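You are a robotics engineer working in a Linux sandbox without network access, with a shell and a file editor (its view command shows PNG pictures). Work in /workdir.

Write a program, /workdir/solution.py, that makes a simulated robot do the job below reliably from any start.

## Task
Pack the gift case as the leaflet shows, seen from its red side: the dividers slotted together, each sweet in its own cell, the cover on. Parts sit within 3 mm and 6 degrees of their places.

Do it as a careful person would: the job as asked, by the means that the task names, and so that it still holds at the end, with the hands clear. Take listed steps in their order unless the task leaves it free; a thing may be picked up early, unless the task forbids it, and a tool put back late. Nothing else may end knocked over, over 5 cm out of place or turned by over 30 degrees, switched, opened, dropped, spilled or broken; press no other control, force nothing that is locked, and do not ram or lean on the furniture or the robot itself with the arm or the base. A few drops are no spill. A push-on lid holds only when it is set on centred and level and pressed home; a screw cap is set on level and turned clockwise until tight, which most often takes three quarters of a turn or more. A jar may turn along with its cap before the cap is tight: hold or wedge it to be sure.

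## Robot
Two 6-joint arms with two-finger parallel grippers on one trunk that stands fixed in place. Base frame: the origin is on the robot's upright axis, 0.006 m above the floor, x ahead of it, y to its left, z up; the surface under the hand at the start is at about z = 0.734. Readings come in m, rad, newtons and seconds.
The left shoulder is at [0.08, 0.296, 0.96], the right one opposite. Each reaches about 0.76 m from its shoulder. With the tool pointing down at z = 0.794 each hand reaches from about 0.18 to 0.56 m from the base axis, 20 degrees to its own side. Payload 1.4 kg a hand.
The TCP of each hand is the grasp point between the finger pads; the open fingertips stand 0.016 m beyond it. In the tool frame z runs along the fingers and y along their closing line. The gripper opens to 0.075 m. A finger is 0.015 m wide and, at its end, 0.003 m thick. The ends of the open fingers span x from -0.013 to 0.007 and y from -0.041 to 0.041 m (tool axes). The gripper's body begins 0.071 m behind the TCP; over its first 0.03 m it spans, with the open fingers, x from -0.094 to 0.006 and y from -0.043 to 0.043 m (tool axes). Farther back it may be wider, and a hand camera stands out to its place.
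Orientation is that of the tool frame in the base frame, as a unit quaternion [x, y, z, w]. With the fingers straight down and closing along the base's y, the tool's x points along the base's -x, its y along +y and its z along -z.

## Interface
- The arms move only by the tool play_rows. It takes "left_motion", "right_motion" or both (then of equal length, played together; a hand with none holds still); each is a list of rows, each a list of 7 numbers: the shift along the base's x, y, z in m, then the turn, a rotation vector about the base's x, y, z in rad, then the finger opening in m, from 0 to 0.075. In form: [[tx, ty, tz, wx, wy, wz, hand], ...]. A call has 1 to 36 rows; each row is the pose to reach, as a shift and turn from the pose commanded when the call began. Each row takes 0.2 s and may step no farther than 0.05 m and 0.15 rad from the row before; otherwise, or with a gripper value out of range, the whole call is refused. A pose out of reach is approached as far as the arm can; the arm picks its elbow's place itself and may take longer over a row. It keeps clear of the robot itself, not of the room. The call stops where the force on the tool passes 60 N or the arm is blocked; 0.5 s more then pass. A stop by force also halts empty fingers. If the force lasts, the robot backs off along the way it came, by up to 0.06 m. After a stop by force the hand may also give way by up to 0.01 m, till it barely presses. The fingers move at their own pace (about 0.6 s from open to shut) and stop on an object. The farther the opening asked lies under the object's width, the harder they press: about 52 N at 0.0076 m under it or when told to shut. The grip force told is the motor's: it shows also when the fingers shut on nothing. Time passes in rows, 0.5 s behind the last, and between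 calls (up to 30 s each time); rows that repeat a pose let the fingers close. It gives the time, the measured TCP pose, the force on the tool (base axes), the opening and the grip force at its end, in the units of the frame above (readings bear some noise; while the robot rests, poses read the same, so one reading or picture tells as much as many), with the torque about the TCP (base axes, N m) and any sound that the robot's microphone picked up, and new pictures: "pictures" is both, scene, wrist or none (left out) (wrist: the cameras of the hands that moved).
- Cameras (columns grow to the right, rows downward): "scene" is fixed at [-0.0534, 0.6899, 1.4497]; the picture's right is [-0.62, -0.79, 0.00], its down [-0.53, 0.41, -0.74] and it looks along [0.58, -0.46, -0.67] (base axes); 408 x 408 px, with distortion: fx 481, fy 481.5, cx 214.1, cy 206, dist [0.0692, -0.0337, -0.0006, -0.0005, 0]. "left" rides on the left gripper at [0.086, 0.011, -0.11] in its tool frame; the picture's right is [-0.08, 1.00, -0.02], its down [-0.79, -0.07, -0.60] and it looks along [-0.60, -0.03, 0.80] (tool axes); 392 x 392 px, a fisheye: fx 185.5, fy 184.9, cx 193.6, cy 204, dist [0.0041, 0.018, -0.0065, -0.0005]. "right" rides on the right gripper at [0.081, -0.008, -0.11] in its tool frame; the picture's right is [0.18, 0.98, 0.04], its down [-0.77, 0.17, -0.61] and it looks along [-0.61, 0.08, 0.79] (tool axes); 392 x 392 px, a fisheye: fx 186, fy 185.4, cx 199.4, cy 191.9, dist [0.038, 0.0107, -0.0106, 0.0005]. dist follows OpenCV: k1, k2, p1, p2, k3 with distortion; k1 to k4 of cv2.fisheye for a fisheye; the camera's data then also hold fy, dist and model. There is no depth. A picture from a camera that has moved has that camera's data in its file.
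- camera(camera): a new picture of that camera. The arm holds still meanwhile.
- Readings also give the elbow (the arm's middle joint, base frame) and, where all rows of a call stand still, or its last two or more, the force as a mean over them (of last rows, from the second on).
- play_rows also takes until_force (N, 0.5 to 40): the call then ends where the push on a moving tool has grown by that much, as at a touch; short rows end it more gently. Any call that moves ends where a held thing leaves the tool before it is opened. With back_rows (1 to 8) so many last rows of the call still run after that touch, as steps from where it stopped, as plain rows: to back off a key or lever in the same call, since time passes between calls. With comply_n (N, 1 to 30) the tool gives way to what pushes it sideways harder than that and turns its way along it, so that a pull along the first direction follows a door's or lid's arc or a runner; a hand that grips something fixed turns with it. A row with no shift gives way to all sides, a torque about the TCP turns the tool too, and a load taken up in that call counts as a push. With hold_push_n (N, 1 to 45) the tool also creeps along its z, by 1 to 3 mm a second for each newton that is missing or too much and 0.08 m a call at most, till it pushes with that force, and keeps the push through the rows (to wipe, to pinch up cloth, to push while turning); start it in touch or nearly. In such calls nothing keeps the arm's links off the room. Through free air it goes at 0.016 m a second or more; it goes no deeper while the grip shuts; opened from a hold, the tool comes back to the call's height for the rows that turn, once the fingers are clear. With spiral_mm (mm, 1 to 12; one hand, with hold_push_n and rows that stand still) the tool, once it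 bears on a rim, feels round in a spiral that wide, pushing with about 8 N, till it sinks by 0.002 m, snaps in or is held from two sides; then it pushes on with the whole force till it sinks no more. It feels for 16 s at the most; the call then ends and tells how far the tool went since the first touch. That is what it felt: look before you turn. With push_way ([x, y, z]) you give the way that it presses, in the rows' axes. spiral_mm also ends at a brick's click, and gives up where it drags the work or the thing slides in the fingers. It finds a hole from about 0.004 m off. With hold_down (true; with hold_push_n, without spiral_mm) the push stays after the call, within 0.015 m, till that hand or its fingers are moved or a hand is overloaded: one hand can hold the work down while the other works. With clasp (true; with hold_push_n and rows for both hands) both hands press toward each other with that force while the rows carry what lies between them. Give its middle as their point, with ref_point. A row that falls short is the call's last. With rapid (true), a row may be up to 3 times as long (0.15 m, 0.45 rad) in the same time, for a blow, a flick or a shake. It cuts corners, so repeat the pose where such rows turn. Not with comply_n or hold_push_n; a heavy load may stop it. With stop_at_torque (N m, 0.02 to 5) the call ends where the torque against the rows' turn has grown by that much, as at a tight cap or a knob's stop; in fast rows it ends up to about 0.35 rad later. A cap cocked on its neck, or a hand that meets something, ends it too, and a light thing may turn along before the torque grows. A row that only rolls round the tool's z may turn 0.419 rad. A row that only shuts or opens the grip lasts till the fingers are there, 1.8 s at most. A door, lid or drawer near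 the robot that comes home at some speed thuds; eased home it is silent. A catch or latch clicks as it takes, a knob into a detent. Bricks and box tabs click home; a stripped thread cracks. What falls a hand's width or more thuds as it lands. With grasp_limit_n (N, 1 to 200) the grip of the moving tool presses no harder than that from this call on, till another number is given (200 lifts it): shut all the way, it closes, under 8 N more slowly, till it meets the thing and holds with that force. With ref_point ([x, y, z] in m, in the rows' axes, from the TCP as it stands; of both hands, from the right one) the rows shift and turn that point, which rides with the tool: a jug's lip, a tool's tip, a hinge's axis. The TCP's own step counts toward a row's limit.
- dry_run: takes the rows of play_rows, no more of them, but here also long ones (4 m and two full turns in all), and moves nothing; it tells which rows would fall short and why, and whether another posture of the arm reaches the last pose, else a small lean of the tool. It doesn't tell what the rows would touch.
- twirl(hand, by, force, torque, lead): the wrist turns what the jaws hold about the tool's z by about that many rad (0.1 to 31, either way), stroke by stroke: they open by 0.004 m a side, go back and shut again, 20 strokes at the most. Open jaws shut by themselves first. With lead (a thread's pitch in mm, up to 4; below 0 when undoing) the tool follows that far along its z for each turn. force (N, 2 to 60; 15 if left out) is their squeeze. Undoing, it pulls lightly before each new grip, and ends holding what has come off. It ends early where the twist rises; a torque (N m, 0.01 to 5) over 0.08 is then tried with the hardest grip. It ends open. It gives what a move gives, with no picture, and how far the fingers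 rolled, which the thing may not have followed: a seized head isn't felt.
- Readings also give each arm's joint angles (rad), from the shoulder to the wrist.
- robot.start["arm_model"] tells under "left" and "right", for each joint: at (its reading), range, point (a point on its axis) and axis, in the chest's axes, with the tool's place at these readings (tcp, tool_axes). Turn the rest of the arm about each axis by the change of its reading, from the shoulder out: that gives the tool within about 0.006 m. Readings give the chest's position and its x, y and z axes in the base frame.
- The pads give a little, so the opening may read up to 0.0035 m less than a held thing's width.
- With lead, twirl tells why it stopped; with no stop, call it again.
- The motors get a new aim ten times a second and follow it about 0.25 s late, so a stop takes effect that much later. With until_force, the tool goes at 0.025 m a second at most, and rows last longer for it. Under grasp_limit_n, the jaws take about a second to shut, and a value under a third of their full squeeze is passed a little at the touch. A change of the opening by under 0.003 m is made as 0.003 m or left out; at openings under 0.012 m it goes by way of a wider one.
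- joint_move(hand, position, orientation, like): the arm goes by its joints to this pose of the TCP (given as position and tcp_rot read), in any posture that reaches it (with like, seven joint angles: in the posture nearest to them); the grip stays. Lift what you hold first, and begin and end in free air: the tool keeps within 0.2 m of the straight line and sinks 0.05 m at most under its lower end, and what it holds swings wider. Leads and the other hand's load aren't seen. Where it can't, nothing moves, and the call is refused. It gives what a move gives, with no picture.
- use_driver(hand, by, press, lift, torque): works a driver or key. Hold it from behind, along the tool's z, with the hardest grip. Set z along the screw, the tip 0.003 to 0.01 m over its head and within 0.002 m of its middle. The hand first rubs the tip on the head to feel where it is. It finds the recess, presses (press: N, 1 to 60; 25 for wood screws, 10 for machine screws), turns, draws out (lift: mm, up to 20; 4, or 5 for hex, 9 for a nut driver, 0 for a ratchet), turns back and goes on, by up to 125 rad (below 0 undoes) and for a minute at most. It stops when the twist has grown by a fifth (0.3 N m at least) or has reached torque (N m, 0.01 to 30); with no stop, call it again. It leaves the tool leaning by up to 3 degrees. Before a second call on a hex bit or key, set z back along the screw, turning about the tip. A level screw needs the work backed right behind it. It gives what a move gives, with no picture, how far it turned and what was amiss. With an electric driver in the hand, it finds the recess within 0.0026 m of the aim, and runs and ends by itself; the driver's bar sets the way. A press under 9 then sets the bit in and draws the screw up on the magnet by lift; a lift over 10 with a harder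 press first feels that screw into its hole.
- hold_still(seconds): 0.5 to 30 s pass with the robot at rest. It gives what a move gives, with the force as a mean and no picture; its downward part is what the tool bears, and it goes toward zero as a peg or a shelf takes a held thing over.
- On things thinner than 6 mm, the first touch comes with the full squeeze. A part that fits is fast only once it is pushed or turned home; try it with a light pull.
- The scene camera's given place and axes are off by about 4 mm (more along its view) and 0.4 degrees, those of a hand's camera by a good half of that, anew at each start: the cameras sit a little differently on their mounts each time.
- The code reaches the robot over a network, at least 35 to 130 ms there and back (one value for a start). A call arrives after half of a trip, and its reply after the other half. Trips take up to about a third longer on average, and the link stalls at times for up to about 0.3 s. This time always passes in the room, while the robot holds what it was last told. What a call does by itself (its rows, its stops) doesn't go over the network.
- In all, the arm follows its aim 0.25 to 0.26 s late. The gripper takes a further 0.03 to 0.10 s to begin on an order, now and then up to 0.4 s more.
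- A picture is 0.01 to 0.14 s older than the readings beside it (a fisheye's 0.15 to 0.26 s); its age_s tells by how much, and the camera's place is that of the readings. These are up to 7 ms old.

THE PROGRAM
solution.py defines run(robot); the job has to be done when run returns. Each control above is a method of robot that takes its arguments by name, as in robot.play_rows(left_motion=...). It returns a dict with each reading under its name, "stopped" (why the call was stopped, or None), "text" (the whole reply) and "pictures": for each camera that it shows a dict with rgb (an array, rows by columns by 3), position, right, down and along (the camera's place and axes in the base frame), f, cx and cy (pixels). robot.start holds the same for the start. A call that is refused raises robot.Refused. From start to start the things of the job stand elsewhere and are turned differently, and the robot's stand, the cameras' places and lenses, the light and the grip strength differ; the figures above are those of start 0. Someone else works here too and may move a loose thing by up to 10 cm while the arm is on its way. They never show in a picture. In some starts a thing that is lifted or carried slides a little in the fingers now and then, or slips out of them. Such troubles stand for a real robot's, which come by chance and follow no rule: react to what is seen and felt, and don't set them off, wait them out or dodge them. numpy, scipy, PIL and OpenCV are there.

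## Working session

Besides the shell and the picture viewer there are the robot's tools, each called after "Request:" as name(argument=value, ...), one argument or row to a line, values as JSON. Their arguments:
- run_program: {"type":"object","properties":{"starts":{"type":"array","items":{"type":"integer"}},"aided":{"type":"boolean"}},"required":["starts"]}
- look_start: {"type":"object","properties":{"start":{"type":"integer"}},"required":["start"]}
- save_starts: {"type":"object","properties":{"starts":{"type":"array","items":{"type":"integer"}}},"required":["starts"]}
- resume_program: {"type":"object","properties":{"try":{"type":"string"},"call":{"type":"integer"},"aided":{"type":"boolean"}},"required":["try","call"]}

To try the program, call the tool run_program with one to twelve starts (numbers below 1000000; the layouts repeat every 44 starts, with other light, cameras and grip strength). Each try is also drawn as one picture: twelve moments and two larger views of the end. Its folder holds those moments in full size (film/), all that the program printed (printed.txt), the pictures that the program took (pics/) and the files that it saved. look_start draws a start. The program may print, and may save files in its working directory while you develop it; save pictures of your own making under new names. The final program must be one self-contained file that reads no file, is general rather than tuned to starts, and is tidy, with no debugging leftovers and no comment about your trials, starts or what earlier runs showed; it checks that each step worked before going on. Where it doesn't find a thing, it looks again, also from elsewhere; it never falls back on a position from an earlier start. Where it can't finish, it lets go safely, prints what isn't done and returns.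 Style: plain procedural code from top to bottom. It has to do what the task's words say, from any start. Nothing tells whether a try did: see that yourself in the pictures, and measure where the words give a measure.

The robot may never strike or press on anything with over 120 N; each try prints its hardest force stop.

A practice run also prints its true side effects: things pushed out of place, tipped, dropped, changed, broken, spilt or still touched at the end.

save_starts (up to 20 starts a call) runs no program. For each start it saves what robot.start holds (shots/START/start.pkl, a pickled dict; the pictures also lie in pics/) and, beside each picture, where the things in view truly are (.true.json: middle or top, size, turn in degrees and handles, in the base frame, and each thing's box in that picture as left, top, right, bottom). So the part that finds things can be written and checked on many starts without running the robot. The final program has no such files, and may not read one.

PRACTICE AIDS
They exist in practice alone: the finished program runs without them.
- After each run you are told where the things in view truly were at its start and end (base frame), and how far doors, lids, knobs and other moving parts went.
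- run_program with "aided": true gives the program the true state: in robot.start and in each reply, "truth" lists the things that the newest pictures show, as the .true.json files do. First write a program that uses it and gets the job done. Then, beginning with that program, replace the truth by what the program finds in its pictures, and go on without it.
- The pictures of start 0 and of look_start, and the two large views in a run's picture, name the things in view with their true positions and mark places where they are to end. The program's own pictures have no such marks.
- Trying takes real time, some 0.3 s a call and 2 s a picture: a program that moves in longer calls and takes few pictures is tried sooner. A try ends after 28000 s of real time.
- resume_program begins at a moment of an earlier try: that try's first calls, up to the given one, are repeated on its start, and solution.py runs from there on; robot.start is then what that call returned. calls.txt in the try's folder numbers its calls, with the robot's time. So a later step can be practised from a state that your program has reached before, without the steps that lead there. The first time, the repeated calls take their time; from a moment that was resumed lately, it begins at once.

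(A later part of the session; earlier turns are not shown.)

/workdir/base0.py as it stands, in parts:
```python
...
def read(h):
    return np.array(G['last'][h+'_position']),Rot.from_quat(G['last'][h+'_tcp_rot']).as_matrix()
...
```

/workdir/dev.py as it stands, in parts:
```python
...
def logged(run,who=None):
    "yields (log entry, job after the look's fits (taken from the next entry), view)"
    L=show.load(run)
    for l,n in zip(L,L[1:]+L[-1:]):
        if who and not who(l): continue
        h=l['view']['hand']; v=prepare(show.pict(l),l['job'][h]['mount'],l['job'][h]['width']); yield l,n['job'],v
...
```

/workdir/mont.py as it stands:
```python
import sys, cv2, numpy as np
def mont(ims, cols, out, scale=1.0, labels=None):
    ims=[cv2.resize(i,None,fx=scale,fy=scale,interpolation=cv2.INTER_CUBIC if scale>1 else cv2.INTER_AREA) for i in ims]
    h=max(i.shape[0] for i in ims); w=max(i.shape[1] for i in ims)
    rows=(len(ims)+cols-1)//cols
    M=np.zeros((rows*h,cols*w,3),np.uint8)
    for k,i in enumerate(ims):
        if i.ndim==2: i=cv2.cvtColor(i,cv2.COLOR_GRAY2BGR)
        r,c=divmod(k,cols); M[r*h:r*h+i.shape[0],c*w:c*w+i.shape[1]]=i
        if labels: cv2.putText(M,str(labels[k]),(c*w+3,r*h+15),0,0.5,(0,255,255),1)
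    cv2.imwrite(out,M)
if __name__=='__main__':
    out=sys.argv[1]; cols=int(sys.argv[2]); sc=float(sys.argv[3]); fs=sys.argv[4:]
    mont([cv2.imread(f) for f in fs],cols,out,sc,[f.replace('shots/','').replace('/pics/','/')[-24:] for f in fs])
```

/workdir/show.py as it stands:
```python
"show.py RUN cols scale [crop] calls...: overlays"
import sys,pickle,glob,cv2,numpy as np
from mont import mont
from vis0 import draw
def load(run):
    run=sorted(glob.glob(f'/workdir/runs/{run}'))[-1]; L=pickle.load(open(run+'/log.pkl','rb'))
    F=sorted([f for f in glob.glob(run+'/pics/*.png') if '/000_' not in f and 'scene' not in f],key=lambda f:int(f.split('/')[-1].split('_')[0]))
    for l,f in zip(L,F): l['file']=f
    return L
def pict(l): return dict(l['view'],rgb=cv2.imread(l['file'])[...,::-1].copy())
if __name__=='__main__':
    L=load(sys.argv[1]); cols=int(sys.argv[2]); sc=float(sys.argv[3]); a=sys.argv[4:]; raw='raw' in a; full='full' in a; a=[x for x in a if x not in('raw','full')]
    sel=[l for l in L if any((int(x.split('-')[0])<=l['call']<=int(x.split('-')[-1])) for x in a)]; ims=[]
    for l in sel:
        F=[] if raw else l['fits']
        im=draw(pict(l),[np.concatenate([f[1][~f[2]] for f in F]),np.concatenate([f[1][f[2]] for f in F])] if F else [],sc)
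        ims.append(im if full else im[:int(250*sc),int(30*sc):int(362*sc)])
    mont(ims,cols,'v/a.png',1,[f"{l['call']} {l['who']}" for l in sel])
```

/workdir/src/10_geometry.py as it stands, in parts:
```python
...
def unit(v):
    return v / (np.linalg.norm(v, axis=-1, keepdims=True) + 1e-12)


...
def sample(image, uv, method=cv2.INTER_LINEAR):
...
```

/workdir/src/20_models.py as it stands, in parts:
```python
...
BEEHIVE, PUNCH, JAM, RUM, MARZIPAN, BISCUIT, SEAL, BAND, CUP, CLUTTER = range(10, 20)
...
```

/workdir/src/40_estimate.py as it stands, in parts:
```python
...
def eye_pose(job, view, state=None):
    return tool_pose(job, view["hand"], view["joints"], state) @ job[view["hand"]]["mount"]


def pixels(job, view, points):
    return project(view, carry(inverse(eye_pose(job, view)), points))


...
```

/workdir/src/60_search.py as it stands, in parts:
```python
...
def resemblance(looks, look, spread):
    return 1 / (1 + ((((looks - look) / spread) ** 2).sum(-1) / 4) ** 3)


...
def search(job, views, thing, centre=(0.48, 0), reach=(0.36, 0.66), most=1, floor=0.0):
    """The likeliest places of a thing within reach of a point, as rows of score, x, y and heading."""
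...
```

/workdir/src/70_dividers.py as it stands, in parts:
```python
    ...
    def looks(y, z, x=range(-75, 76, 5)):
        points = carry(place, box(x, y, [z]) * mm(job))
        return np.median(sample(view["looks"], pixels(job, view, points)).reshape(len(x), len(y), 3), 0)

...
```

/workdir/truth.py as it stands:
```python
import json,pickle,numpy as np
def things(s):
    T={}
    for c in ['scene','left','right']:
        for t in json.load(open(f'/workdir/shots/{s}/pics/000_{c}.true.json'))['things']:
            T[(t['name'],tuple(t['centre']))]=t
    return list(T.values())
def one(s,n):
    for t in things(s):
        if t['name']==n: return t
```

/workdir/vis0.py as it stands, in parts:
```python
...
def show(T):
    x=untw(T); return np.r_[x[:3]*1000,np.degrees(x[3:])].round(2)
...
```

```bash
cd /workdir && cat runs/035*/o.txt
```

```text
KIND {'kind': np.int64(11), 'mode': 'pos'} 0.917
35.0 35.1:0.6/0.3 35.1:0.0/0.0 35.1:0.2/0.0 34.3:0.1/0.1 35.1:0.1/0.0
34.25 34.3:0.1/0.1 34.3:0.1/0.0 34.3:0.1/0.0 34.3:0.0/0.0 34.3:0.0/0.1
33.5 34.3:0.0/0.0 32.9:0.6/0.0 34.3:0.0/0.1 33.3:0.0/0.1 34.3:0.0/0.1
KIND {'kind': np.int64(11), 'mode': 'one'} 0.918
35.0 35.4:0.1/0.1 35.4:0.0/0.2 34.2:0.8/1.0 34.4:0.8/0.9 35.4:0.0/0.0
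34.25 34.4:0.4/0.3 34.8:0.2/0.3 34.8:0.6/0.5 33.9:1.0X/0.5 35.1:0.0/0.0
33.5 32.9:1.4/0.5 32.4:1.2/1.2 32.7:1.5/1.2 32.9:1.0/1.2 32.9:0.7/33.2:0.3
32.75 31.2:1.0/1.4 32.7:1.4X/1.9 31.7:1.4/1.5 32.0:0.6/1.3 32.4:1.2X/0.9
32.0 34.8:1.5/1.3 35.1:1.3/1.2 30.2:1.9X/2.0 31.7:1.0/1.0 31.7:1.0X/1.0
31.25 34.2:1.0/1.3 31.7:0.0X/0.0 30.8:1.4/0.8 30.8:1.0/1.2 30.2:1.9/1.4
30.5 29.3:1.0/1.1 29.6:1.3/1.0 29.9:1.5/1.3 30.2:1.2/1.1 29.3:0.9/1.2
29.75 29.6:1.7X/1.5 29.9:1.4X/1.1 30.2:1.3/1.2 29.3:0.8/29.0:1.0 28.3:1.3/0.8
29.0 29.6:0.9/0.8 27.8:0.9/1.3 28.1:0.7/2.0 29.3:1.1/0.9 28.3:1.2X/1.3
28.25 27.8:1.3X/1.5 31.2:0.9/0.7 31.2:0.8/0.9 27.1:1.6X/27.5:1.6 27.5:1.5/27.8:1.5
KIND {'kind': np.int64(12), 'mode': 'seven'} 0.918
35.0 35.4:1.3/1.1 35.1:2.9/2.2 34.7:3.9X/4.2 34.2:9.4/9.4 35.4:1.9/1.2
34.25 34.2:9.1/9.4 34.2:9.9/9.8 36.3:0.0/0.0 34.7:3.7/3.4 34.2:8.8/8.4
33.5 34.4:6.1/6.2 34.4:4.8/5.3 34.4:4.9/5.2 34.2:11.9/33.5:3.5 33.9:2.1/2.1
32.75 31.1:3.7X/32.0:0.0 33.2:0.0/0.0 32.0:0.1/0.1 34.2:0.1/0.1 32.3:0.0/0.0
KIND {'kind': np.int64(12), 'mode': 'pos'} 0.919
35.0 35.4:0.1/0.0 34.7:1.2/1.4 34.7:0.4/0.5 35.0:0.5/0.5 35.0:0.5/0.0
34.25 35.0:0.1/0.3 34.4:2.4X/2.4 34.7:1.5/1.2 33.5:9.0/9.3 34.7:0.9/1.0
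33.5 33.8:0.0X/0.1 32.9:0.0/0.0 33.8:0.1/0.1 32.9:0.1/0.2 33.8:0.0/0.0
KIND {'kind': np.int64(14), 'mode': 'one'} 0.919
35.0 35.4:0.6X/0.4 35.4:0.6/0.1 34.4:1.0/1.4 33.8:2.4/1.8 34.2:1.5/1.7
34.25 34.4:0.9/1.4 34.7:0.9/0.7 35.0:0.9/34.7:0.2 33.2:2.7/3.1 34.7:1.2X/0.7
33.5 33.2:3.3/3.3 32.9:3.7X/3.5 33.5:2.5/2.5 32.9:3.1X/3.4 34.4:1.6/1.3
32.75 31.3:7.8X/8.4 33.5:2.8/2.8 32.3:4.9X/4.7 32.0:2.2X/32.3:0.1 32.3:0.1/0.1
32.0 31.1:0.1/0.1 31.1:0.0/0.0 31.1:0.1/0.1 31.1:0.0/0.0 31.1:0.1/0.0
KIND {'kind': np.int64(11), 'mode': 'one'} 0.967
35.0 35.4:0.3X/0.2 34.2:0.8/1.9 34.4:0.2/1.1 34.7:0.7/0.2 35.7:0.0/0.4
34.25 34.7:0.9/0.8 34.7:0.1/0.9 33.9:1.2/1.0 34.2:1.5/0.9 34.2:0.9/0.5
33.5 33.6:1.0/0.6 33.9:1.4/1.6 33.9:1.0/1.1 33.3:1.9X/1.7 33.6:1.9X/1.7
32.75 30.6:4.0X/30.9:4.0 33.3:1.7X/1.8 32.7:1.9/2.6 31.2:4.1/3.4 32.7:2.1X/2.4
32.0 32.4:2.4/2.6 34.7:0.8/0.7 32.1:2.3X/3.0 31.7:1.0X/1.1 32.1:0.2/1.1
31.25 30.3:1.9/1.9 30.6:2.1/1.7 30.9:2.1/1.6 30.3:2.2/2.0 30.6:1.8/1.9
30.5 30.0:2.5/2.4 24.0:20.2X/30.6:0.9 29.7:1.0/1.8 30.0:0.9/1.0 29.4:1.8/1.9
29.75 28.7:1.9/2.4 29.1:1.9/2.0 29.4:2.1/1.4 29.7:1.4/2.1 30.0:1.8/1.4
29.0 29.4:2.2/2.1 28.7:2.7X/3.0 27.6:3.7/3.9 27.9:3.6/3.6 28.2:3.1X/28.4:2.9
28.25 26.4:6.0X/28.2:0.7 27.6:1.7X/1.7 27.9:1.6/1.7 27.3:1.8/2.2 28.4:1.2X/1.0
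KIND {'kind': np.int64(11), 'mode': 'seven'} 0.968
35.0 35.0:0.6/0.1 34.2:0.8/1.0 35.0:0.7/0.5 34.2:1.2/1.0 34.4:0.6/34.2:0.9
34.25 33.6:1.6/1.3 34.2:0.0/0.5 34.4:0.9/0.2 34.4:0.1/0.2 34.4:0.8/0.1
33.5 33.6:1.0/0.8 31.7:4.6/31.4:3.1 33.6:0.5/0.9 31.7:4.7/31.4:2.5 32.7:1.3/1.0
32.75 32.0:1.6/1.7 32.4:1.1/1.2 32.7:1.4/0.7 33.0:1.1/1.1 32.7:13.8/33.0:0.6
32.0 31.2:9.7/30.0:3.3 31.4:11.6/1.4 31.4:1.4/0.9 32.7:0.2/0.9 32.7:0.2/0.2
31.25 30.9:1.4/1.4 30.9:1.4/1.7 30.3:5.2/32.7:0.1 30.0:3.4/29.7:2.6 30.0:4.2/29.7:2.6
30.5 30.0:2.4/2.5 30.6:2.1/30.3:2.0 30.0:2.2X/2.6 30.3:1.9/1.8 30.6:1.7X/1.8
29.75 30.0:2.2/1.9 30.3:1.9/2.4 29.7:2.6X/2.0 30.0:1.5/2.2 30.6:1.7/30.0:1.4
29.0 28.4:15.6/29.7:2.0 28.7:3.4X/3.9 29.0:3.9/3.4 29.0:3.1X/3.8 27.0:7.0X/27.9:4.5
28.25 26.7:7.4X/8.0 27.6:8.9/27.3:7.1 28.4:2.3X/28.7:1.4 27.9:2.4/1.7 27.9:6.9/27.0:3.2
KIND {'kind': np.int64(12), 'mode': 'pos'} 0.968
35.0 35.0:0.0/0.0 35.0:0.1/0.1 34.4:2.5/2.3 34.7:1.0/1.3 34.7:0.5/0.8
34.25 35.0:0.7/0.7 34.4:3.1/2.9 34.7:1.3/1.9 33.6:11.8/10.6 34.7:0.5/0.9
33.5 34.4:2.8/3.0 34.2:5.2/5.3 33.6:12.1/11.7 31.2:46.4X/45.4 33.6:1.0/0.9
32.75 33.0:3.3/3.1 33.3:1.4/1.5 33.0:4.4/4.0 32.3:11.6/12.1 33.0:4.4/4.3
32.0 30.3:50.4X/50.3 32.0:4.0/3.6 32.3:1.8/2.1 32.7:1.1/0.9 31.4:10.8/11.2
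31.25 30.0:51.6X/51.4 31.2:11.0/11.0 31.7:3.8/4.0 31.2:12.1/12.5 31.7:3.9/4.0
30.5 31.7:5.3/4.8 29.7:52.9X/52.6 29.7:52.9X/53.2 31.2:4.3/3.6 31.2:5.7/5.1
29.75 30.9:8.0/7.6 30.9:6.1/7.3 30.9:6.2/5.6 30.9:5.8/5.9 30.3:21.6/30.9:8.1
29.0 30.6:10.5/10.0 30.6:11.4/11.6 30.6:11.3/11.9 30.6:11.9/11.3 30.6:11.5/11.8
28.25 30.3:16.5/16.0 30.3:16.1/15.9 30.3:16.8/16.5 30.3:16.5/17.0 30.3:16.5/16.7
KIND {'kind': np.int64(12), 'mode': 'one'} 0.968
35.0 34.7:1.6/1.5 34.4:4.7/4.8 34.2:5.0/5.6 34.2:5.6/5.7 34.7:2.4/2.5
34.25 34.4:4.7/4.4 34.7:2.4/2.2 35.0:1.1/1.5 34.4:3.6/3.3 34.7:1.5/1.6
33.5 33.9:7.6/7.1 34.2:5.1/31.7:48.7 33.9:1.2/0.8 33.3:3.4/3.4 33.6:1.7/1.4
32.75 33.3:3.8/4.3 33.6:1.8/1.6 33.3:3.8/3.5 33.0:9.0/8.8 33.6:3.8/3.3
32.0 32.3:21.9/33.0:6.0 33.0:5.8/6.3 32.3:21.0/30.9:51.0 32.3:8.0/8.0 32.3:6.5/6.5
31.25 31.7:21.5/32.7:5.9 30.6:52.3X/51.9 32.0:7.7/8.5 31.7:10.6/10.0 32.0:5.4/5.6
30.5 31.4:21.3/32.0:6.0 32.0:5.8/5.6 32.0:4.9/5.2 32.0:6.3/6.0 32.0:5.8/6.0
29.75 32.0:6.2/6.1 31.2:22.4/32.0:6.2 32.0:6.2/5.6 32.3:4.9/4.7 32.3:4.7/4.4
29.0 32.7:1.9/1.8 32.3:3.5/4.4 32.7:2.1/1.0 32.3:4.1/3.7 32.0:5.9/5.7
28.25 32.0:6.3/5.6 32.0:6.5/5.4 32.0:6.2/5.6 32.0:5.8/5.7 32.0:5.4/6.3
KIND {'kind': np.int64(14), 'mode': 'seven'} 0.968
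35.0 34.4:2.2/1.5 34.7:1.5/2.1 34.2:3.0/2.7 34.7:2.3/2.2 35.0:1.7/1.5
34.25 33.3:6.2/6.5 34.7:2.3/1.6 33.0:6.2/6.5 34.7:2.1/2.1 35.0:1.6/1.5
33.5 32.6:8.2X/8.6 33.6:5.0/4.7 34.2:2.9/2.8 33.3:6.1X/6.5 33.9:3.3/4.0
32.75 33.6:12.9/4.7 33.3:5.0/5.1 33.0:7.0/6.8 33.3:5.5/6.1 33.3:5.5/5.3
32.0 33.0:6.0/6.9 33.3:5.7/6.4 33.0:7.3/6.2 32.6:8.2/8.2 33.3:6.3/5.8
31.25 33.0:7.1/7.0 33.3:6.0/6.3 33.0:7.3/7.2 28.2:17.6X/31.7:0.5 31.7:0.9/1.1
30.5 29.6:7.3/7.4 30.9:2.2/30.6:3.2 30.3:3.7/4.4 30.6:2.6/3.0 30.0:10.2/30.6:1.7
29.75 30.3:2.9/3.8 29.0:8.6/7.5 29.6:3.9/4.6 30.3:2.7/3.0 30.0:4.3/3.7
29.0 29.0:6.6X/6.3 30.0:3.6/28.2:14.1 29.6:4.0/30.0:4.6 29.6:3.7/5.1 29.3:4.9/4.8
28.25 29.3:5.8/5.2 29.3:5.9/6.0 29.3:6.2/5.5 29.3:5.4/5.7 29.3:5.6/5.5
KIND {'kind': np.int64(11), 'mode': 'pos'} 1.034
35.0 34.9:0.8/0.0 34.9:0.1/0.5 35.9:0.0/34.9:0.2 35.1:0.0/0.0 35.1:0.1/0.1
34.25 34.2:0.5/0.1 34.3:0.5/0.4 34.3:0.7/0.2 34.4:0.2/0.7 34.4:0.4/0.1
33.5 33.6:0.6/1.3 32.0:1.6X/1.6 32.0:1.4/1.4 33.2:0.4X/0.6 32.2:2.1/32.0:1.6
32.75 31.5:1.7X/1.8 31.9:1.8X/1.3 32.4:0.0X/0.3 32.7:0.6/32.6:0.8 32.8:1.0/0.4
32.0 30.5:2.0X/1.8 31.5:0.9X/31.7:1.3 30.6:2.1/2.3 30.9:1.5X/1.2 32.0:0.7/0.6
31.25 30.5:2.3X/1.7 31.7:0.8X/1.0 31.1:0.1X/31.3:0.8 31.4:0.5X/0.2 29.6:1.5/2.2
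30.5 30.8:1.0/1.6 29.6:1.2X/1.8 29.7:1.1X/29.8:1.7 30.8:1.4/1.0 29.7:1.3X/1.6
29.75 28.3:2.3X/3.1 30.1:0.1X/29.6:1.3 29.8:1.4/1.3 30.1:0.4/1.0 28.0:1.7/2.3
29.0 29.2:1.2X/1.2 27.9:2.0X/2.5 29.2:1.2X/0.7 27.9:2.5X/1.8 29.2:0.7/1.8
28.25 27.9:1.7X/1.7 27.4:2.4X/2.2 27.2:2.7X/27.0:2.9 25.8:5.2X/28.3:1.9 28.5:1.3X/1.7
KIND {'kind': np.int64(11), 'mode': 'one'} 1.035
35.0 34.4:0.5/0.6 34.5:0.6/0.4 33.6:0.8/1.3 33.8:0.8/33.6:0.9 35.7:0.0/0.1
34.25 34.8:0.9/0.4 34.0:0.1/0.3 34.2:0.7/0.4 34.2:0.6X/0.2 34.3:0.4/0.7
33.5 33.4:1.6X/0.5 33.6:0.8/0.9 33.0:1.1X/1.8 33.1:0.9X/33.2:0.9 34.2:0.5/34.0:0.1
32.75 31.4:1.1X/2.0 33.4:0.4/0.2 32.6:0.6X/1.0 32.8:0.6/0.9 33.0:0.5/0.4
32.0 32.0:1.6/1.0 31.4:1.3X/1.5 31.7:1.5X/1.5 31.9:1.7X/1.2 32.0:1.3X/1.0
31.25 31.4:2.7X/31.7:0.9 31.7:1.2X/1.2 31.7:1.0X/1.2 30.1:2.7X/2.6 31.7:1.5X/1.7
30.5 29.3:3.5X/3.5 29.9:2.3X/3.0 33.0:0.6/0.6 31.5:1.2/1.9 30.1:3.6X/30.8:0.7
29.75 29.0:1.2X/1.3 29.2:1.1X/1.2 30.4:0.7/0.6 30.4:1.1/0.5 28.8:1.0/1.7
29.0 28.3:2.4X/1.6 29.4:1.0/0.4 28.6:1.6X/1.2 27.4:2.6X/29.2:1.4 28.5:1.8X/28.6:1.4
28.25 27.9:1.9X/28.0:2.2 29.2:15.4/26.9:3.4 28.3:2.4/2.9 27.2:2.8X/2.7 31.1:0.7/1.1
KIND {'kind': np.int64(12), 'mode': 'seven'} 1.035
35.0 35.3:0.9/1.4 34.3:9.2/8.9 34.9:2.8/2.8 34.3:9.5/9.0 35.5:1.0/1.0
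34.25 34.9:2.6/2.3 34.8:4.1/3.8 34.7:4.6/4.7 34.2:10.4/0.0 34.2:0.0/0.1
33.5 34.2:0.1/0.0 33.1:0.2/0.2 34.2:0.1/0.0 33.5:0.1/0.1 32.6:0.2/0.0
KIND {'kind': np.int64(12), 'mode': 'pos'} 1.035
35.0 35.5:0.0/0.4 34.9:2.9/3.1 34.2:9.2/9.3 34.9:4.0/3.1 35.2:1.9/1.9
34.25 34.9:3.1/3.6 34.7:4.2/4.0 34.2:10.0/9.7 34.9:3.6/3.2 34.2:9.1/9.3
33.5 34.5:6.9/6.0 34.3:6.2/6.7 34.5:5.7/6.1 34.3:6.8/6.3 34.4:4.9/34.5:6.0
32.75 34.0:11.0/11.2 34.0:10.1/10.4 34.0:10.9/11.0 34.0:10.4/11.3 34.0:10.7/11.1
32.0 33.6:18.0/18.6 31.8:0.9/1.7 32.0:1.2/0.8 32.0:0.2/0.5 32.2:0.5/0.8
31.25 31.7:2.2/2.5 31.9:0.6/1.6 32.0:0.6/0.6 31.7:3.1/3.1 30.8:9.3/8.7
30.5 27.0:30.0X/30.5:0.0 30.5:0.1/0.0 30.5:0.0/0.0 30.5:0.0/0.1 30.5:0.0/0.1
KIND {'kind': np.int64(14), 'mode': 'one'} 1.035
35.0 34.7:1.3/1.3 34.9:1.8X/1.3 34.4:2.7/2.2 34.8:1.7X/1.1 34.9:1.5/1.3
34.25 35.2:1.5/0.7 34.5:2.3/1.6 34.9:1.0/1.8 34.3:2.3X/2.5 33.9:3.2/3.3
33.5 34.4:2.6/2.0 34.0:2.9/3.0 34.4:1.9/2.5 34.0:2.9/2.4 33.6:3.6X/3.8
32.75 32.9:6.2/5.8 32.6:7.3X/7.9 32.3:8.6X/8.7 35.5:0.7/1.2 35.5:0.6/0.6
32.0 34.8:1.0/1.8 31.7:4.6X/3.8 31.7:4.5/4.9 32.9:1.9/1.5 32.4:3.1/2.8
31.25 32.0:3.6/3.5 31.0:6.8X/5.9 32.4:2.2/2.3 32.2:3.1/3.2 31.1:5.9/6.4
30.5 33.3:0.8/1.2 33.5:0.7/0.5 31.7:4.2/4.3 31.7:3.9/3.5 26.1:26.6X/30.5:0.1
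29.75 29.2:2.9/3.0 30.2:1.4/0.4 29.7:1.9/2.2 29.2:2.4/2.8 28.9:3.6/3.3
29.0 28.6:4.1/4.6 29.2:2.5/2.7 29.6:1.6/1.8 28.5:4.1/4.9 28.4:4.8/5.3
28.25 28.4:4.4X/5.0 28.4:2.5X/28.8:3.9 28.6:4.3/3.9 28.8:4.2/3.7 29.3:2.3/2.9
```

```bash
cd /workdir && cat src/60_search.py; grep -n "def note_readings" -A14 src/40_estimate.py; python3 show.py 022_start34 2 1.5 raw full 551
```

```text
# ---------------------------------------------------------------- finding things by their colours

def resemblance(looks, look, spread):
    return 1 / (1 + ((((looks - look) / spread) ** 2).sum(-1) / 4) ** 3)


def likeness(looks, trait):
    """Near 1 where the looks have this trait, or are those of this material, and near 0 elsewhere."""
    warm = np.clip((looks[..., 0] - looks[..., 1] - 0.2) / 0.25, 0, 1)
    if trait in ("warm", "plain"):
        return warm if trait == "warm" else 1 - warm
    if trait == "red":
        return np.clip((looks[..., 0] + 0.3 * np.minimum(looks[..., 1], 0) - 0.25) / 0.3, 0, 1)
    if trait == "yellow":
        return np.clip(-looks[..., 1] / 0.3, -0.3, 1)
    narrowing = [0.4, 0.4, 1] if trait in (BEEHIVE, PUNCH, RUM, MARZIPAN) else 1
    return resemblance(looks, MATERIALS[trait, 0], MATERIALS[trait, 2] * narrowing)


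def pattern_of(thing, x, y):
    """How a thing looks from above (mm): a height, and the areas where a trait counts for or against it."""
    r, square = np.hypot(x, y), np.maximum(abs(x), abs(y))
    if thing == "case":
        return 18, [("warm", 0.8, abs(square - 88) < 6), ("warm", -0.5, square < 65), ("warm", -0.5, abs(square - 115) < 6),
                    ("red", 0.4, (abs(x + 92) < 9) & (abs(y) < 60))]
    if thing == "rack":
        out = np.maximum(abs(x) - RACK_SIZE[0] / 2, abs(y) - RACK_SIZE[1] / 2)
        return 12, [("warm", 0.5, out < 0), ("plain", -0.5, out < -15), ("plain", 0.5, abs(out - 14) < 8)]
    if thing == "cover":
        return COVER_TOP, [(SEAL, 1, r < 9), ("warm", -1, abs(r - 24) < 5), ("warm", -2, abs(r - 50) < 15)]
    if thing == "band":
        return COVER_PLATE - 1, [("yellow", 3, abs(square - 92) < 4), ("yellow", -3, abs(abs(square - 92) - 7) < 3)]
    if thing == JAM:
        return 25, [("red", 0.6, r < 7), (BISCUIT, 0.5, abs(r - 13.5) < 2), ("red", -2, abs(r - 17) < 4)]
    inner = 11 if thing == RUM else 13.5
    return 25 if thing == PUNCH else 20, [(thing, 1, r < inner), (thing, -1.5, abs(r - inner - 10) < 3)]


def search(job, views, thing, centre=(0.48, 0), reach=(0.36, 0.66), most=1, floor=0.0):
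    """The likeliest places of a thing within reach of a point, as rows of score, x, y and heading."""
    pixel, half, yaws = {"case": (4, 43, range(-180, 180, 5)), "rack": (4, 37, range(-90, 90, 4)),
                         "band": (2, 72, range(-45, 45, 2))}.get(thing, (2, 33, [0]))
    u, v = np.mgrid[-half:half + 1, -half:half + 1] * pixel
    height, areas = pattern_of(thing, u, v)
    counts = (np.ones(2) * reach / mm(job) / pixel).astype(int) + half
    x, y = np.mgrid[-counts[0]:counts[0] + 1, -counts[1]:counts[1] + 1] * pixel * mm(job) + np.reshape(centre[:2], (2, 1, 1))
    points = np.stack([x, y, np.full(x.shape, job["state"][SLOT["table"]] + floor + height * mm(job))], -1)
    maps, total = {trait: 0 for trait, _, _ in areas}, 1e-12
    for view in views:
        uv, steep = pixels(job, view, points), unit(eye_pose(job, view)[:3, 3] - points)[..., 2]
        weight, looks = sample(view["free"], uv) * (steep > 0.3) * steep ** 12, sample(view["looks"], uv)
        maps, total = {trait: maps[trait] + weight * likeness(looks, trait) for trait in maps}, total + weight
    scores = []
    for yaw in np.radians(yaws):
        areas = pattern_of(thing, u * np.cos(yaw) + v * np.sin(yaw), v * np.cos(yaw) - u * np.sin(yaw))[1]
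        scores.append(sum(cv2.filter2D(maps[trait] / total, -1, worth * area / area.sum()) for trait, worth, area in areas))
    score, places = np.full(x.shape, -1.0), []
    score[half:-half, half:-half] = np.max(scores, 0)[half:-half, half:-half]
    score[np.min([np.linalg.norm((points - job[hand]["links"]["root"])[..., :2], axis=2) for hand in HANDS], 0) > 0.78] = -1
    for _ in range(most):
        i, j = np.unravel_index(score.argmax(), score.shape)
        places.append([score[i, j], x[i, j], y[i, j], yaws[np.argmax([s[i, j] for s in scores])] * DEG])
        score[np.hypot(x - x[i, j], y - y[i, j]) < 0.0005 * pixel * half] = -1
    return np.array(places)


# Looks of the packing card's symbols against their background: of the least red part and of the reddest part.
SYMBOLS = {BEEHIVE: [[0.25, -0.58, -0.55], [0.32, -0.62, -0.68]], PUNCH: [[0.36, 0.22, -0.1], [0.46, 0.29, -0.25]],
           JAM: [[0.08, 0.04, 0.05], [0.95, 0.1, -0.85]], RUM: [[0.16, -0.12, -1.45], [0.26, -0.12, -1.55]],
           MARZIPAN: [[-0.25, -0.47, -0.33], [-0.21, -0.45, -0.36]]}


def read_grid(view, middle, axes):
    """How well each kind suits each cell, for grids over this strip with these level and upward axes."""
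    cells = (np.arange(-1, 2) + 1j * (np.arange(3)[:, None] + 0.72))[..., None] / 3
    spots = cells + np.r_[(0.12 + 0.12j) * 1j ** np.arange(4), 0.0175 * np.sqrt(np.arange(1, 26)) * np.exp(2.4j * np.arange(25))]
    points = middle + np.einsum("rcsk,nkj->nrcsj", np.stack([spots.real, spots.imag], -1), axes)
    uv = project(view, points @ camera_pose(view)[:3, :3])
    around, inside = np.split(sample(view["looks"], uv), [4], 3)
    paper = np.median(around, (1, 2, 3), keepdims=True)
    inside = np.take_along_axis(inside - paper, np.argsort(inside[..., :1], 3), 3)
    parts = np.stack([inside[..., 1:9, :].mean(3), inside[..., -5:, :].mean(3)], 3).clip([-0.35, -0.85, -1.7], [1, 0.33, 1])
    fits = [resemblance(parts, looks, [0.08, 0.25, 0.2] + np.abs(looks) * [0.25, 0.25, 0.15]) for looks in SYMBOLS.values()]
    return np.prod(fits, -1) * resemblance(around, paper, [0.1, 0.25, 0.25]).mean(-1) * sample(view["free"], uv).mean(-1) ** 2


def read_card(view):
    """The kinds on the packing card, by rows from its red side and from left to right; None if they can't be told.

    Each long red patch is tried as the level strip at the foot of the grid, with the card leaning back by any angle.
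    """
    count, labels = cv2.connectedComponents(((likeness(view["looks"], "red") > 0.6) * view["free"]).astype(np.uint8))
    random, best, order = np.random.default_rng(0), 0.4, None
    for label in range(1, count):
        sights = rays(view, np.argwhere(labels == label)[:, ::-1]) @ camera_pose(view)[:3, :3].T
        if len(sights) < 60 or sights[:, 2].max() > -0.1:
            continue
        strip = sights / -sights[:, 2:]
        along = np.linalg.svd(strip - strip.mean(0), full_matrices=False)[2][0]
        along *= np.sign(np.cross(along, strip.mean(0))[2])
        ends = np.percentile((strip - strip.mean(0)) @ along, [0.5, 99.5])
        guesses = np.c_[-np.linspace(0, 1.5, 16)[:, None] * along, np.full((16, 2), 0.97)]
        for spread in (0.08, 0.04, 0.02):
            guesses = random.normal(random.choice(guesses, 500), spread * np.array([1, 1, 1, 0.5, 0.5]))
            tilts = turn(guesses[:, :3])
            axes = np.stack([tilts @ along, tilts[..., 2]], 1) * (ends[1] - ends[0]) * guesses[:, 3:, None]
            fits = read_grid(view, strip.mean(0) + ends.mean() * along, axes)
            ranks = np.argsort(-fits.max(0).sum((1, 2)))
            guesses, fits = guesses[ranks[:5]], fits[:, ranks[0]]
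        sureness = np.diff(np.sort(fits, 0), axis=0)[-1].min()
        if sureness > best and len(np.unique(fits.argmax(0))) == len(SYMBOLS):
            best, order = sureness, np.array(list(SYMBOLS))[fits.argmax(0)]
    DEBUG(None, "card", best, None if order is None else order.ravel())
    return order


30:def note_readings(job, reply):
31-    """Takes in new readings; the farther an arm has moved, the less is known of its play and flex."""
32-    for hand in HANDS:
33-        arm, k = job[hand], SLOT[hand] + 12 + np.arange(6)
34-        joints = joints_for(arm["links"], read_pose(reply, hand))[0]
35-        moved = joints - arm["joints"]
36-        arm["joints"], arm["width"] = joints, reply[hand + "_grip_width"]
37-        kept = np.exp(-np.linalg.norm(moved) / 0.8 - np.abs(moved) / (0.3 * DEG) * (BACKLASH > 0))
38-        play = np.clip(job["state"][k] - moved, np.minimum(-BACKLASH, kept * job["state"][k]), np.maximum(BACKLASH, kept * job["state"][k]))
39-        job["state"][k] = np.where(BACKLASH > 0, play, kept * job["state"][k])
40-        job["doubt"][k] *= kept[:, None]
41-        job["doubt"][:, k] *= kept
42-        job["doubt"][k, k] += (1 - kept ** 2) * SLACK ** 2
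43-
44-
```

View /workdir/v/a.png

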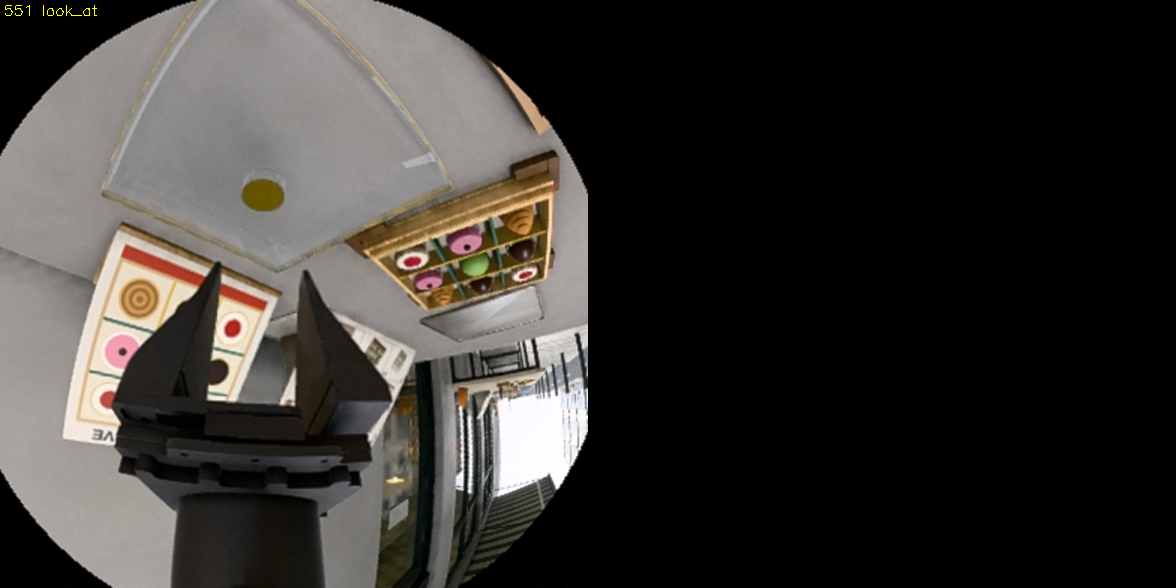

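```bash
cd /workdir && grep -n "def looks_of" -B1 -A32 src/30_edges.py; cat t22.py | head -20; cat dev.py | head -40
```

```text
24-
25:def looks_of(colour):
26-    """Colours as log(red / green), log(blue / green) and log brightness."""
27-    return np.log(np.maximum(colour, 0) + 8) @ np.array([[1, 0, 1 / 3], [-1, -1, 1 / 3], [0, 1, 1 / 3]], np.float32)
28-
29-
30-LENS_RIM = 1.14
31-
32-
33-def paint(mask, view, corners):
34-    """Fills the outline of a convex solid, given by its corners in the camera's axes."""
35-    share = np.linspace(0, 0.5, 4)[:, None, None, None]
36-    points = (corners[:, None] * (1 - share) + corners[None] * share).reshape(-1, 3)
37-    outline = cv2.convexHull(project(view, points).astype(np.float32))
38-    cv2.fillConvexPoly(mask, outline.round().astype(np.int32), 1)
39-
40-
41-def cast(model, origin, directions):
42-    """For each ray: how far along it the model is hit, and on what (twice the material, plus 1 if upright)."""
43-    planes = model["planes"]
44-    depth = -(planes[..., :3] @ origin + planes[..., 3])
45-    slope = (directions @ planes[..., :3].reshape(-1, 3).T).reshape(len(directions), *depth.shape) + 1e-15
46-    t = depth / slope
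47-    entering = np.where(slope < 0, t, -np.inf)
48-    enter, leave = entering.max(2), np.where(slope > 0, t, np.inf).min(2)
49-    enter = np.where((enter < leave) & (enter > 0), enter, np.inf)
50-    ray, which = np.arange(len(directions)), enter.argmin(1)
51-    hit = np.isfinite(enter[ray, which])
52-    upright = planes[which, entering[ray, which].argmax(1), 2] < 0.5
53-    return enter[ray, which], np.where(hit, 2 * model["materials"][which] + upright, 2 * model["around"])
54-
55-
56-def visible_edges(view, model, T, apart=1.5):
57-    """The edge points of a model, at pose T in the camera's axes, that show, with the looks of their two sides."""
# colour test on logged sweet fits: present (logged good fits) and absent (empty cells)
exec(open('dev.py').read())
import collections
R=collections.defaultdict(list)
def feat(v,T,k):
    looks = sample(v["looks"], project(v, carry(T, lathe([(5, z) for z in range(12, 25, 2)]) * MM))) * [2, 1, 1]
    hue=MATERIALS[k,0,:2]*[2,1]; return np.percentile(looks[:, :2] @ unit(hue), 85)/min(0.6 * np.linalg.norm(hue), 0.9), np.percentile(looks[:,2],25)-MATERIALS[k,0,2]
for run in sys.argv[1:]:
    run=run.replace('runs/',''); L=show.load(run); s=SC[int(run.split('start')[1])%44]*MM
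    for l,job,v in logged(run,lambda l:any(f[0]=='item' and 25<len(f[2])<150 and f[2].mean()>0.7 for f in l['fits'])):
        T=[f for f in l['fits'] if f[0]=='item'][-1][3]; p=(eye_pose(job,v)@pose(T[:3,:3],T[:3,3]*mm(job)/MM))[:3,3]
        t=min([t for t in l['truth'] if t['name'][:3] in KINDS],key=lambda t:np.linalg.norm(t['centre']-p)); k=KINDS[t['name'][:3]]
        if np.linalg.norm((t['centre']-p)[:2])<0.015: R[k,'present',l['who']=='look_at'].append(feat(v,T,k))
        if l['who']=='look_at' and in_case(job,p):
            for c in np.ndindex(3,3):
                q=cell_point(job,c)
                if min(np.linalg.norm((q-t['centre'])[:2]) for t in l['truth'] if t['name'][:3] in KINDS)>0.04:
                    T=inverse(eye_pose(job,v))@shift(*q); T[:3,3]/=mm(job)/MM
                    for k in SYMBOLS: R[k,'absent',True].append(feat(v,T,k))
np.set_printoptions(precision=2)
import glob,pickle,sys,time
for f in sorted(glob.glob('/workdir/src/[0-9]*.py')): exec(compile(open(f).read(),f,'exec'))
from mont import mont
from vis0 import draw
import truth as TR
def DEBUG(job,*a):
    if isinstance(a[0],str): print(*a)
np.set_printoptions(precision=3,suppress=True,linewidth=200)
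def rd(r,h): return pose(Rotation.from_quat(r[h+'_tcp_rot']).as_matrix(),r[h+'_position'])
def six(T):
    x=to_six(T); return np.r_[x[:3]*1000,np.degrees(x[3:])].round(2)
SC=[0.9571,0.9341,0.9761,0.9617,1.0319,1.069,1.0237,1.0637,0.9329,1.0431,0.9376,1.0615,1.0421,1.0503,0.9457,1.0236,0.9888,0.9281,0.9271,1.0584,0.9296,1.069,1.0428,0.9534,1.0373,0.9841,0.9406,0.9434,0.9816,0.9608,0.9764,1.0319,0.9728,1.032,1.0468,0.9279,0.969,1.0434,1.056,0.9691,1.0299,0.9483,1.0616,0.9457]
def true_pose(t): return shift(t['centre'][0],t['centre'][1],t['foot_top_z'][0])@spin('z',(t['yaw']+90)*DEG)
def overlay(view,fit,sc=2):
    if 'edges' not in fit: return draw(view,[],sc)
    e=fit['edges']; uv=project(view,carry(fit['pose'],e['points'])); return draw(view,[uv[fit['near']<=0.2],uv[fit['near']>0.2]],sc)
def point_jac(builder,g,size,spacing=4.0):
    "model and d points / d g (by nearest neighbour on a small change)"
    from scipy.spatial import cKDTree
    m=make_model(builder(g),spacing,AROUND); J=[]
    for k in range(len(g)):
        h=np.array(g,float); h[k]+=0.03
        P=make_model(builder(h),spacing,AROUND)['points']; d,i=cKDTree(P).query(m['points'])
        J.append(np.where(d[:,None]<1e-4,(P[i]-m['points'])/0.03,0))
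    return m,np.stack(J,-1),cKDTree(m['points'])
def bundle(builder,g,sig,views,reaches=(4,3,2,2,2),spacing=4.0,st=leeway(0.01,0.1)):
    "views: list of [view,T,size(,T0)]"
    g=np.array(g,float); g0=g.copy(); n=len(g)
    for reach in reaches:
        cache={}; H=np.diag(1/np.array(sig,float)**2); b=H@(g-g0); allm=[]
        for V in views:
            v,T,size=V[:3]; T0=V[3] if len(V)>3 else T
            if size not in cache: cache[size]=point_jac(builder,g,size,spacing)
            m,JG,tree=cache[size]
            e=visible_edges(v,m,T); e=chosen(e,e['alone']); J=edge_slopes(v,e,T); place,merit=edge_candidates(v,e,T,reach,2); pr=to_six(inverse(T)@T0)
            x=settle(np.zeros((1,6)),J,place,merit,st,pr,[reach*0.4]*5)[0][0]; V[1]=T@from_six(x)
            miss=(J@x)[:,None]-place; near=merit*np.exp(-0.5*(miss/(reach*0.4))**2); k=near.argmax(1); i=np.arange(len(k)); miss=miss[i,k]; w=near[i,k]/(near[i,k]+0.3)*0.1/(reach*0.2)**2
            J=np.c_[np.einsum('ni,nig->ng',J[:,:3],JG[tree.query(e['points'])[1]]),J]
            A=J.T@(J*w[:,None]); c=J.T@(w*miss); K=A[:n,n:]@np.linalg.inv(A[n:,n:]+st)
            H+=A[:n,:n]-K@A[n:,:n]; b+=c[:n]-K@(c[n:]+st@(x-pr)); allm.append(miss[near[i,k]>0.1])
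```

```bash
cd /workdir && sed -n 1,24p src/30_edges.py; cat > t23.py <<'E'
# seal looks + cover search scores in logged views
exec(open('dev.py').read())
for run in sys.argv[1:]:
    run=run.replace('runs/',''); out=[]
    for l,job,v in logged(run,lambda l:l['who']=='look_at' and any(t['name']=='clear cover' for t in l['truth'])):
        t=[t for t in l['truth'] if t['name']=='clear cover'][0]; p=np.r_[t['centre'][:2],t['foot_top_z'][1]]
        d=eye_pose(job,v)[:3,3]-p
        if unit(d)[2]<0.7: continue
        uv=pixels(job,v,p[None,None]+np.array([[[0,0,0]]]))
        if not sample(v['free'],uv)[0,0]>0.5: continue
        r=search(job,[v],'cover',p,0.14,most=2)
        out.append((unit(d)[2],*sample(v['looks'],uv)[0,0],r[0,0],np.linalg.norm(r[0,1:3]-p[:2])*1000,r[1,0]))
    out=np.array(sorted(out)); print(run,len(out)); np.set_printoptions(precision=2)
    if len(out): print(out[[0,-1,out[:,4].argmin()]])
E
python3 t23.py runs/022_start*
```

```text
# ---------------------------------------------------------------- fitting shapes to the edges in a picture

def prepare(picture, mount=None, opening=0.075):
    """Adds hue, brightness and a mask of the pixels that neither the lens rim nor the hand takes up."""
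    view = dict(picture, image=picture["rgb"].astype(np.float32))
    height, width = view["image"].shape[:2]
    hidden = np.zeros((height, width), np.uint8)
    hidden[[0, -1]] = hidden[:, [0, -1]] = 1
    if mount is not None:
        v, u = np.mgrid[:height, :width]
        hidden[np.hypot(u - view["cx"], v - view["cy"]) > LENS_RIM * view["f"]] = 1
        for corners in hand_solids(opening):
            paint(hidden, view, carry(inverse(mount), corners))
    view["free"] = (cv2.dilate(hidden, cv2.getStructuringElement(cv2.MORPH_ELLIPSE, (7, 7))) == 0).astype(np.float32)
    looks = looks_of(cv2.GaussianBlur(view["image"], (0, 0), 0.7))
    plain = looks[(view["free"] > 0) & (looks[..., 2] > 3.7) & (looks[..., 2] < 5.45) & (np.abs(looks[..., :2]).max(2) < 0.45)]
    grey = np.median(plain, 0) if len(plain) else np.array([0, 0, 4.8])
    for reach in (0.12, 0.07, 0.05):
        near = plain[np.linalg.norm((plain - grey)[:, :2], axis=1) < reach]
        grey = np.median(near, 0) if len(near) else grey
    view["looks"], view["grey"] = (looks - grey).astype(np.float32), grey
    return view


022_start0 0
022_start2 0
022_start20 2
[[ 0.88  0.23 -1.47 -0.92  0.97 10.46  0.19]
 [ 0.9   0.23 -1.47 -0.84  0.99  3.7   0.52]
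 [ 0.88  0.23 -1.47 -0.92  0.97 10.46  0.19]]
022_start25 2
[[ 0.94  0.26 -2.29 -1.05  0.41  6.22  0.33]
 [ 0.94  0.24 -2.32 -1.08  0.44 11.12  0.34]
 [ 0.94  0.26 -2.29 -1.05  0.41  6.22  0.33]]
022_start34 7
[[ 0.7   0.14 -2.2  -1.19  0.35  4.17  0.05]
 [ 0.71  0.15 -2.24 -1.2   0.34  2.95  0.05]
 [ 0.7   0.14 -2.34 -1.22  0.34  4.67  0.05]]
022_start36 0
022_start7 0
022_start9 4
[[ 0.72  0.33 -1.59 -0.99  0.5   7.5   0.13]
 [ 0.86  0.36 -1.75 -1.02  0.33  4.16  0.13]
 [ 0.86  0.36 -1.75 -1.02  0.33  4.16  0.13]]
```

```bash
cd /workdir && cat src/65_survey.py; grep -n "def logged" -A12 dev.py; ls -d runs/*/log.pkl | wc -l
```

```text
# ---------------------------------------------------------------- getting to know the scene

# Poses high over the table, from which the cameras take in all that the arms can reach: hand, x, y, yaw and pitch.
LOOKOUTS = [("left", 0.42, 0.3, 0, 0), ("left", 0.45, 0.33, 0, 28), ("right", 0.44, -0.03, 10, 18),
            ("right", 0.42, -0.3, 0, 0), ("right", 0.45, -0.33, 0, 28), ("left", 0.44, 0.05, -10, 18)]


def look_round(job, turned=0.0):
    views = []
    for hand in HANDS:
        park(job, hand)
    for hand, x, y, yaw, pitch in LOOKOUTS:
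        travel(job, hand, shift(x, y, 1.0) @ pointing(yaw * DEG + turned, pitch * DEG), opening=0.075)
        views.append(look(job, hand))
    return views


def look_at(job, hand, point, distance, swing=0.0, slant=16):
    make_way(job, hand)
    travel(job, hand, viewpoint(job, hand, point, distance, swing, slant))
    return look(job, hand)


def best_eye(job, hand, point):
    """This hand, unless it is too far away to look down on a point and the other one is clearly nearer."""
    away = {one: np.linalg.norm((point - job[one]["links"]["root"])[:2]) for one in HANDS}
    return min(HANDS, key=lambda one: max(away[one], 0.5) + 0.04 * (one != hand))


def calibrate_mount(job, hand, views):
    """Finds where the camera truly sits from the fingertips, which alone stay sharp in the mean of its pictures."""
    own, mount = [view for view in views if view["hand"] == hand], job[hand]["mount"]
    mean = prepare(dict(own[0], rgb=np.mean([view["rgb"] for view in own], 0)))
    fingers = make_model(fingertip_solids(job[hand]["width"] / MM), 1.5, ANYTHING)
    fit = fit_pose(mean, fingers, inverse(mount), leeway(2.5 * MM, 0.15 * DEG, mount[:3, 3]))
    DEBUG(job, "mount", fit["share"], SIX(fit["pose"] @ mount))
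    if fit["share"] > 0.4:
        job[hand]["mount"] = inverse(fit["pose"])


def rack_model(job):
    standing = [placed(divider_solids(material), slot_pose(slot)) for slot, material in job["racked"].items()]
    return make_model(sum(standing, rack_solids()))


def case_and_dividers(job):
    seated = [DIVIDER_SEATS[number] for number in job["packed"]]
    return sum((placed(divider_solids(material), seat) for material, seat in seated), case_solids())


def case_and_contents(job):
    feet = [within(job, "case", shift(*sweet["point"]))[:3, 3] for sweet in job["sweets"] if in_case(job, sweet["point"])]
    return case_and_dividers(job) + [(lathe([(19, 0), (19, 26)], 8) + foot, OTHER) for foot in feet]


def case_model(job):
    return make_model(case_and_contents(job))


def in_case(job, point):
    return abs(within(job, "case", shift(*point))[:2, 3]).max() < CASE_OUTER


def find(job, views, thing, model, **where):
    """Searches the views for the case or the rack, and tells whether its model fits at one of the likeliest places."""
    for score, x, y, yaw in search(job, views, thing, most=2, **where):
        DEBUG(job, "find", thing, score, x, y, yaw)
        if score > 0.45:
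            suppose(job, thing, [x, y, 0, yaw], [0.012, 0.012, 0, 4 * DEG])
            if any(locate(job, view, thing, model, 0.45) for view in by_steepness(job, views, thing_pose(job, thing)[:3, 3])[:2]):
                return True
    return False


def steepness(job, view, point):
    """The sine of the angle at which a view looks down on a point, or 0 if the point is hidden there."""
    free = sample(view["free"], pixels(job, view, point + lathe([(0, 20), (12, 20)], 4) * MM))
    return free.min() * unit(eye_pose(job, view)[:3, 3] - point)[2]


def by_steepness(job, views, point):
    return sorted(views, key=lambda view: -steepness(job, view, point))


def read_order(job):
    """Looks out over the table, this way and that, until the packing card can be read."""
    for hand, side in (("right", 1), ("left", -1)):
        make_way(job, hand)
        for y, yaw, pitch in ((-0.03, 5, 58), (-0.15, -10, 55), (0.05, 25, 55), (-0.25, 0, 45), (-0.3, -30, 55)):
            travel(job, hand, shift(0.5, side * y, 1.0) @ pointing(side * yaw * DEG, pitch * DEG))
            order = read_card(look(job, hand))
            if order is not None:
                return order
    raise Trouble("the packing card can't be read")


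def note_sweets(job, views, **where):
    """Finds again the sweets that are lost, and the loose ones that should show; any that is missing stays lost."""
    for sweet in job["sweets"]:
        searched = not where or abs(sweet["point"] - where["centre"])[:2].max() < where["reach"] - 0.01
        if searched and not in_case(job, sweet["point"]):
            sweet["lost"] |= max(steepness(job, view, sweet["point"]) for view in views) > 0.6
    known = [sweet["point"] for sweet in job["sweets"] if not sweet["lost"]]
    for kind in {sweet["kind"] for sweet in job["sweets"] if sweet["lost"]}:
        sweets = [sweet for sweet in job["sweets"] if sweet["lost"] and sweet["kind"] == kind]
        places = search(job, views, kind, most=4, **where)
        merits = np.full((len(sweets), len(places) + len(sweets)), 0.25)
        for merit, sweet in zip(merits, sweets):
            gaps = np.array([np.linalg.norm(places[:, 1:3] - point[:2], axis=1) for point in [sweet["point"], *known, *sweet["not at"]]])
            merit[:len(places)] = (places[:, 0] - (gaps[0] > 0.015) * (0.15 + 0.2 * gaps[0])) * (gaps[1:] > 0.025).all(0)
        for sweet, k in zip(sweets, linear_sum_assignment(-merits)[1]):
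            if k < len(places):
                DEBUG(job, "sweet", kind, places[k, 0], (places[k, 1:3] - sweet["point"][:2]) / MM)
                sweet["point"][:2], sweet["lost"] = places[k, 1:3], False


def survey(job):
    """Finds all the parts and the packing order, and learns the errors of both arms from views of the case."""
    job.update(packed=set(), sweets=[], racked={}, visited=[])
    views = look_round(job)
    for hand in HANDS:
        calibrate_mount(job, hand, views)
    for turned in (0.4, -0.4, None):
        if any(find(job, [view], "case", case_model(job)) for view in views[::-1]):
            break
        if turned is None:
            raise Trouble("the case is not to be found")
        views = look_round(job, turned)
    for hand in HANDS:
        for distance, swing in ((0.27, 0), (0.19, 1), (0.19, -1)):
            locate(job, look_at(job, hand, thing_pose(job, "case")[:3, 3], distance, swing), "case", case_model(job))
    job["order"] = read_order(job)
    table = job["state"][SLOT["table"]]
    tray = np.median([search(job, views, kind)[0, 1:3] for kind in SYMBOLS], 0)
    job["sweets"] = [{"kind": kind, "point": np.r_[tray, table + TRAY_FLOOR * mm(job)], "lost": True, "not at": [], "cell": None}
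                     for kind in job["order"].ravel()]
    note_sweets(job, views)
    _, x, y, yaw = search(job, views, "rack")[0]
    suppose(job, "rack", [x, y, 0, yaw], [0.012, 0.012, 0, 4 * DEG])
    job["cover"] = np.r_[search(job, views, "cover")[0, 1:3], table]


57:def logged(run,who=None):
58-    "yields (log entry, job after the look's fits (taken from the next entry), view)"
59-    L=show.load(run)
60-    for l,n in zip(L,L[1:]+L[-1:]):
61-        if who and not who(l): continue
62-        h=l['view']['hand']; v=prepare(show.pict(l),l['job'][h]['mount'],l['job'][h]['width']); yield l,n['job'],v
63-KINDS={'bee':BEEHIVE,'pun':PUNCH,'jam':JAM,'rum':RUM,'mar':MARZIPAN}
64-def true_case(L,upto):
65-    c=[t for l in L if l['call']<=upto for t in (l['truth'] or []) if t['name']=='gift case'][-1]
66-    return true_pose(c),c['size'][0]/184
57
```

```bash
cd /workdir && cat > t24.py <<'E'
# cover search in the survey views, old vs new trait
exec(open('dev.py').read())
old=likeness
def new(looks,trait):
    if trait==SEAL: return np.clip((-looks[...,1]-0.5)/0.4,0,1)*resemblance(looks[...,:1],0.1-0.08*looks[...,1:2],0.1)
    return old(looks,trait)
seen=set()
for d in sorted(glob.glob('runs/*/log.pkl'))[::-1]:
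    run=d.split('/')[1]; s=int(run.split('start')[1])
    if s in seen: continue
    try: X=list(logged(run,lambda l:l['who']=='look_round' and l['call']<20))
    except Exception as e: continue
    if len(X)<6: continue
    seen.add(s); L=show.load(run); job=L[min(12,len(L)-1)]['job']; t=[t for l in L[:12] for t in l['truth'] if t['name']=='clear cover'][0]
    o=[]
    for likeness in (old,new):
        r=search(job,[x[2] for x in X],'cover',most=2); o+=[r[0,0],np.linalg.norm(r[0,1:3]-t['centre'][:2])*1000,r[1,0]]
    print(run,np.round(o,2))
E
python3 t24.py
```

```text
035_start9 [0.77 6.16 0.45 0.72 6.16 0.  ]
035_start36 [0.95 9.86 0.31 0.64 9.86 0.  ]
035_start20 [0.96 1.19 0.38 0.83 1.96 0.04]
022_start7 [ 0.93  9.76  0.54  0.69 10.26  0.08]
022_start34 [ 0.74 10.25  0.46  0.96 11.96  0.  ]
022_start25 [0.74 9.03 0.38 1.   7.21 0.19]
022_start2 [0.81 8.71 0.53 0.66 8.71 0.  ]
022_start0 [ 0.81 14.71  0.71  0.62 14.71  0.47]
015_start21 [0.55 7.92 0.38 0.97 4.1  0.  ]
014_start30 [0.88 4.92 0.4  0.86 4.92 0.11]
014_start24 [ 0.75 10.56  0.39  0.98  9.04  0.04]
```

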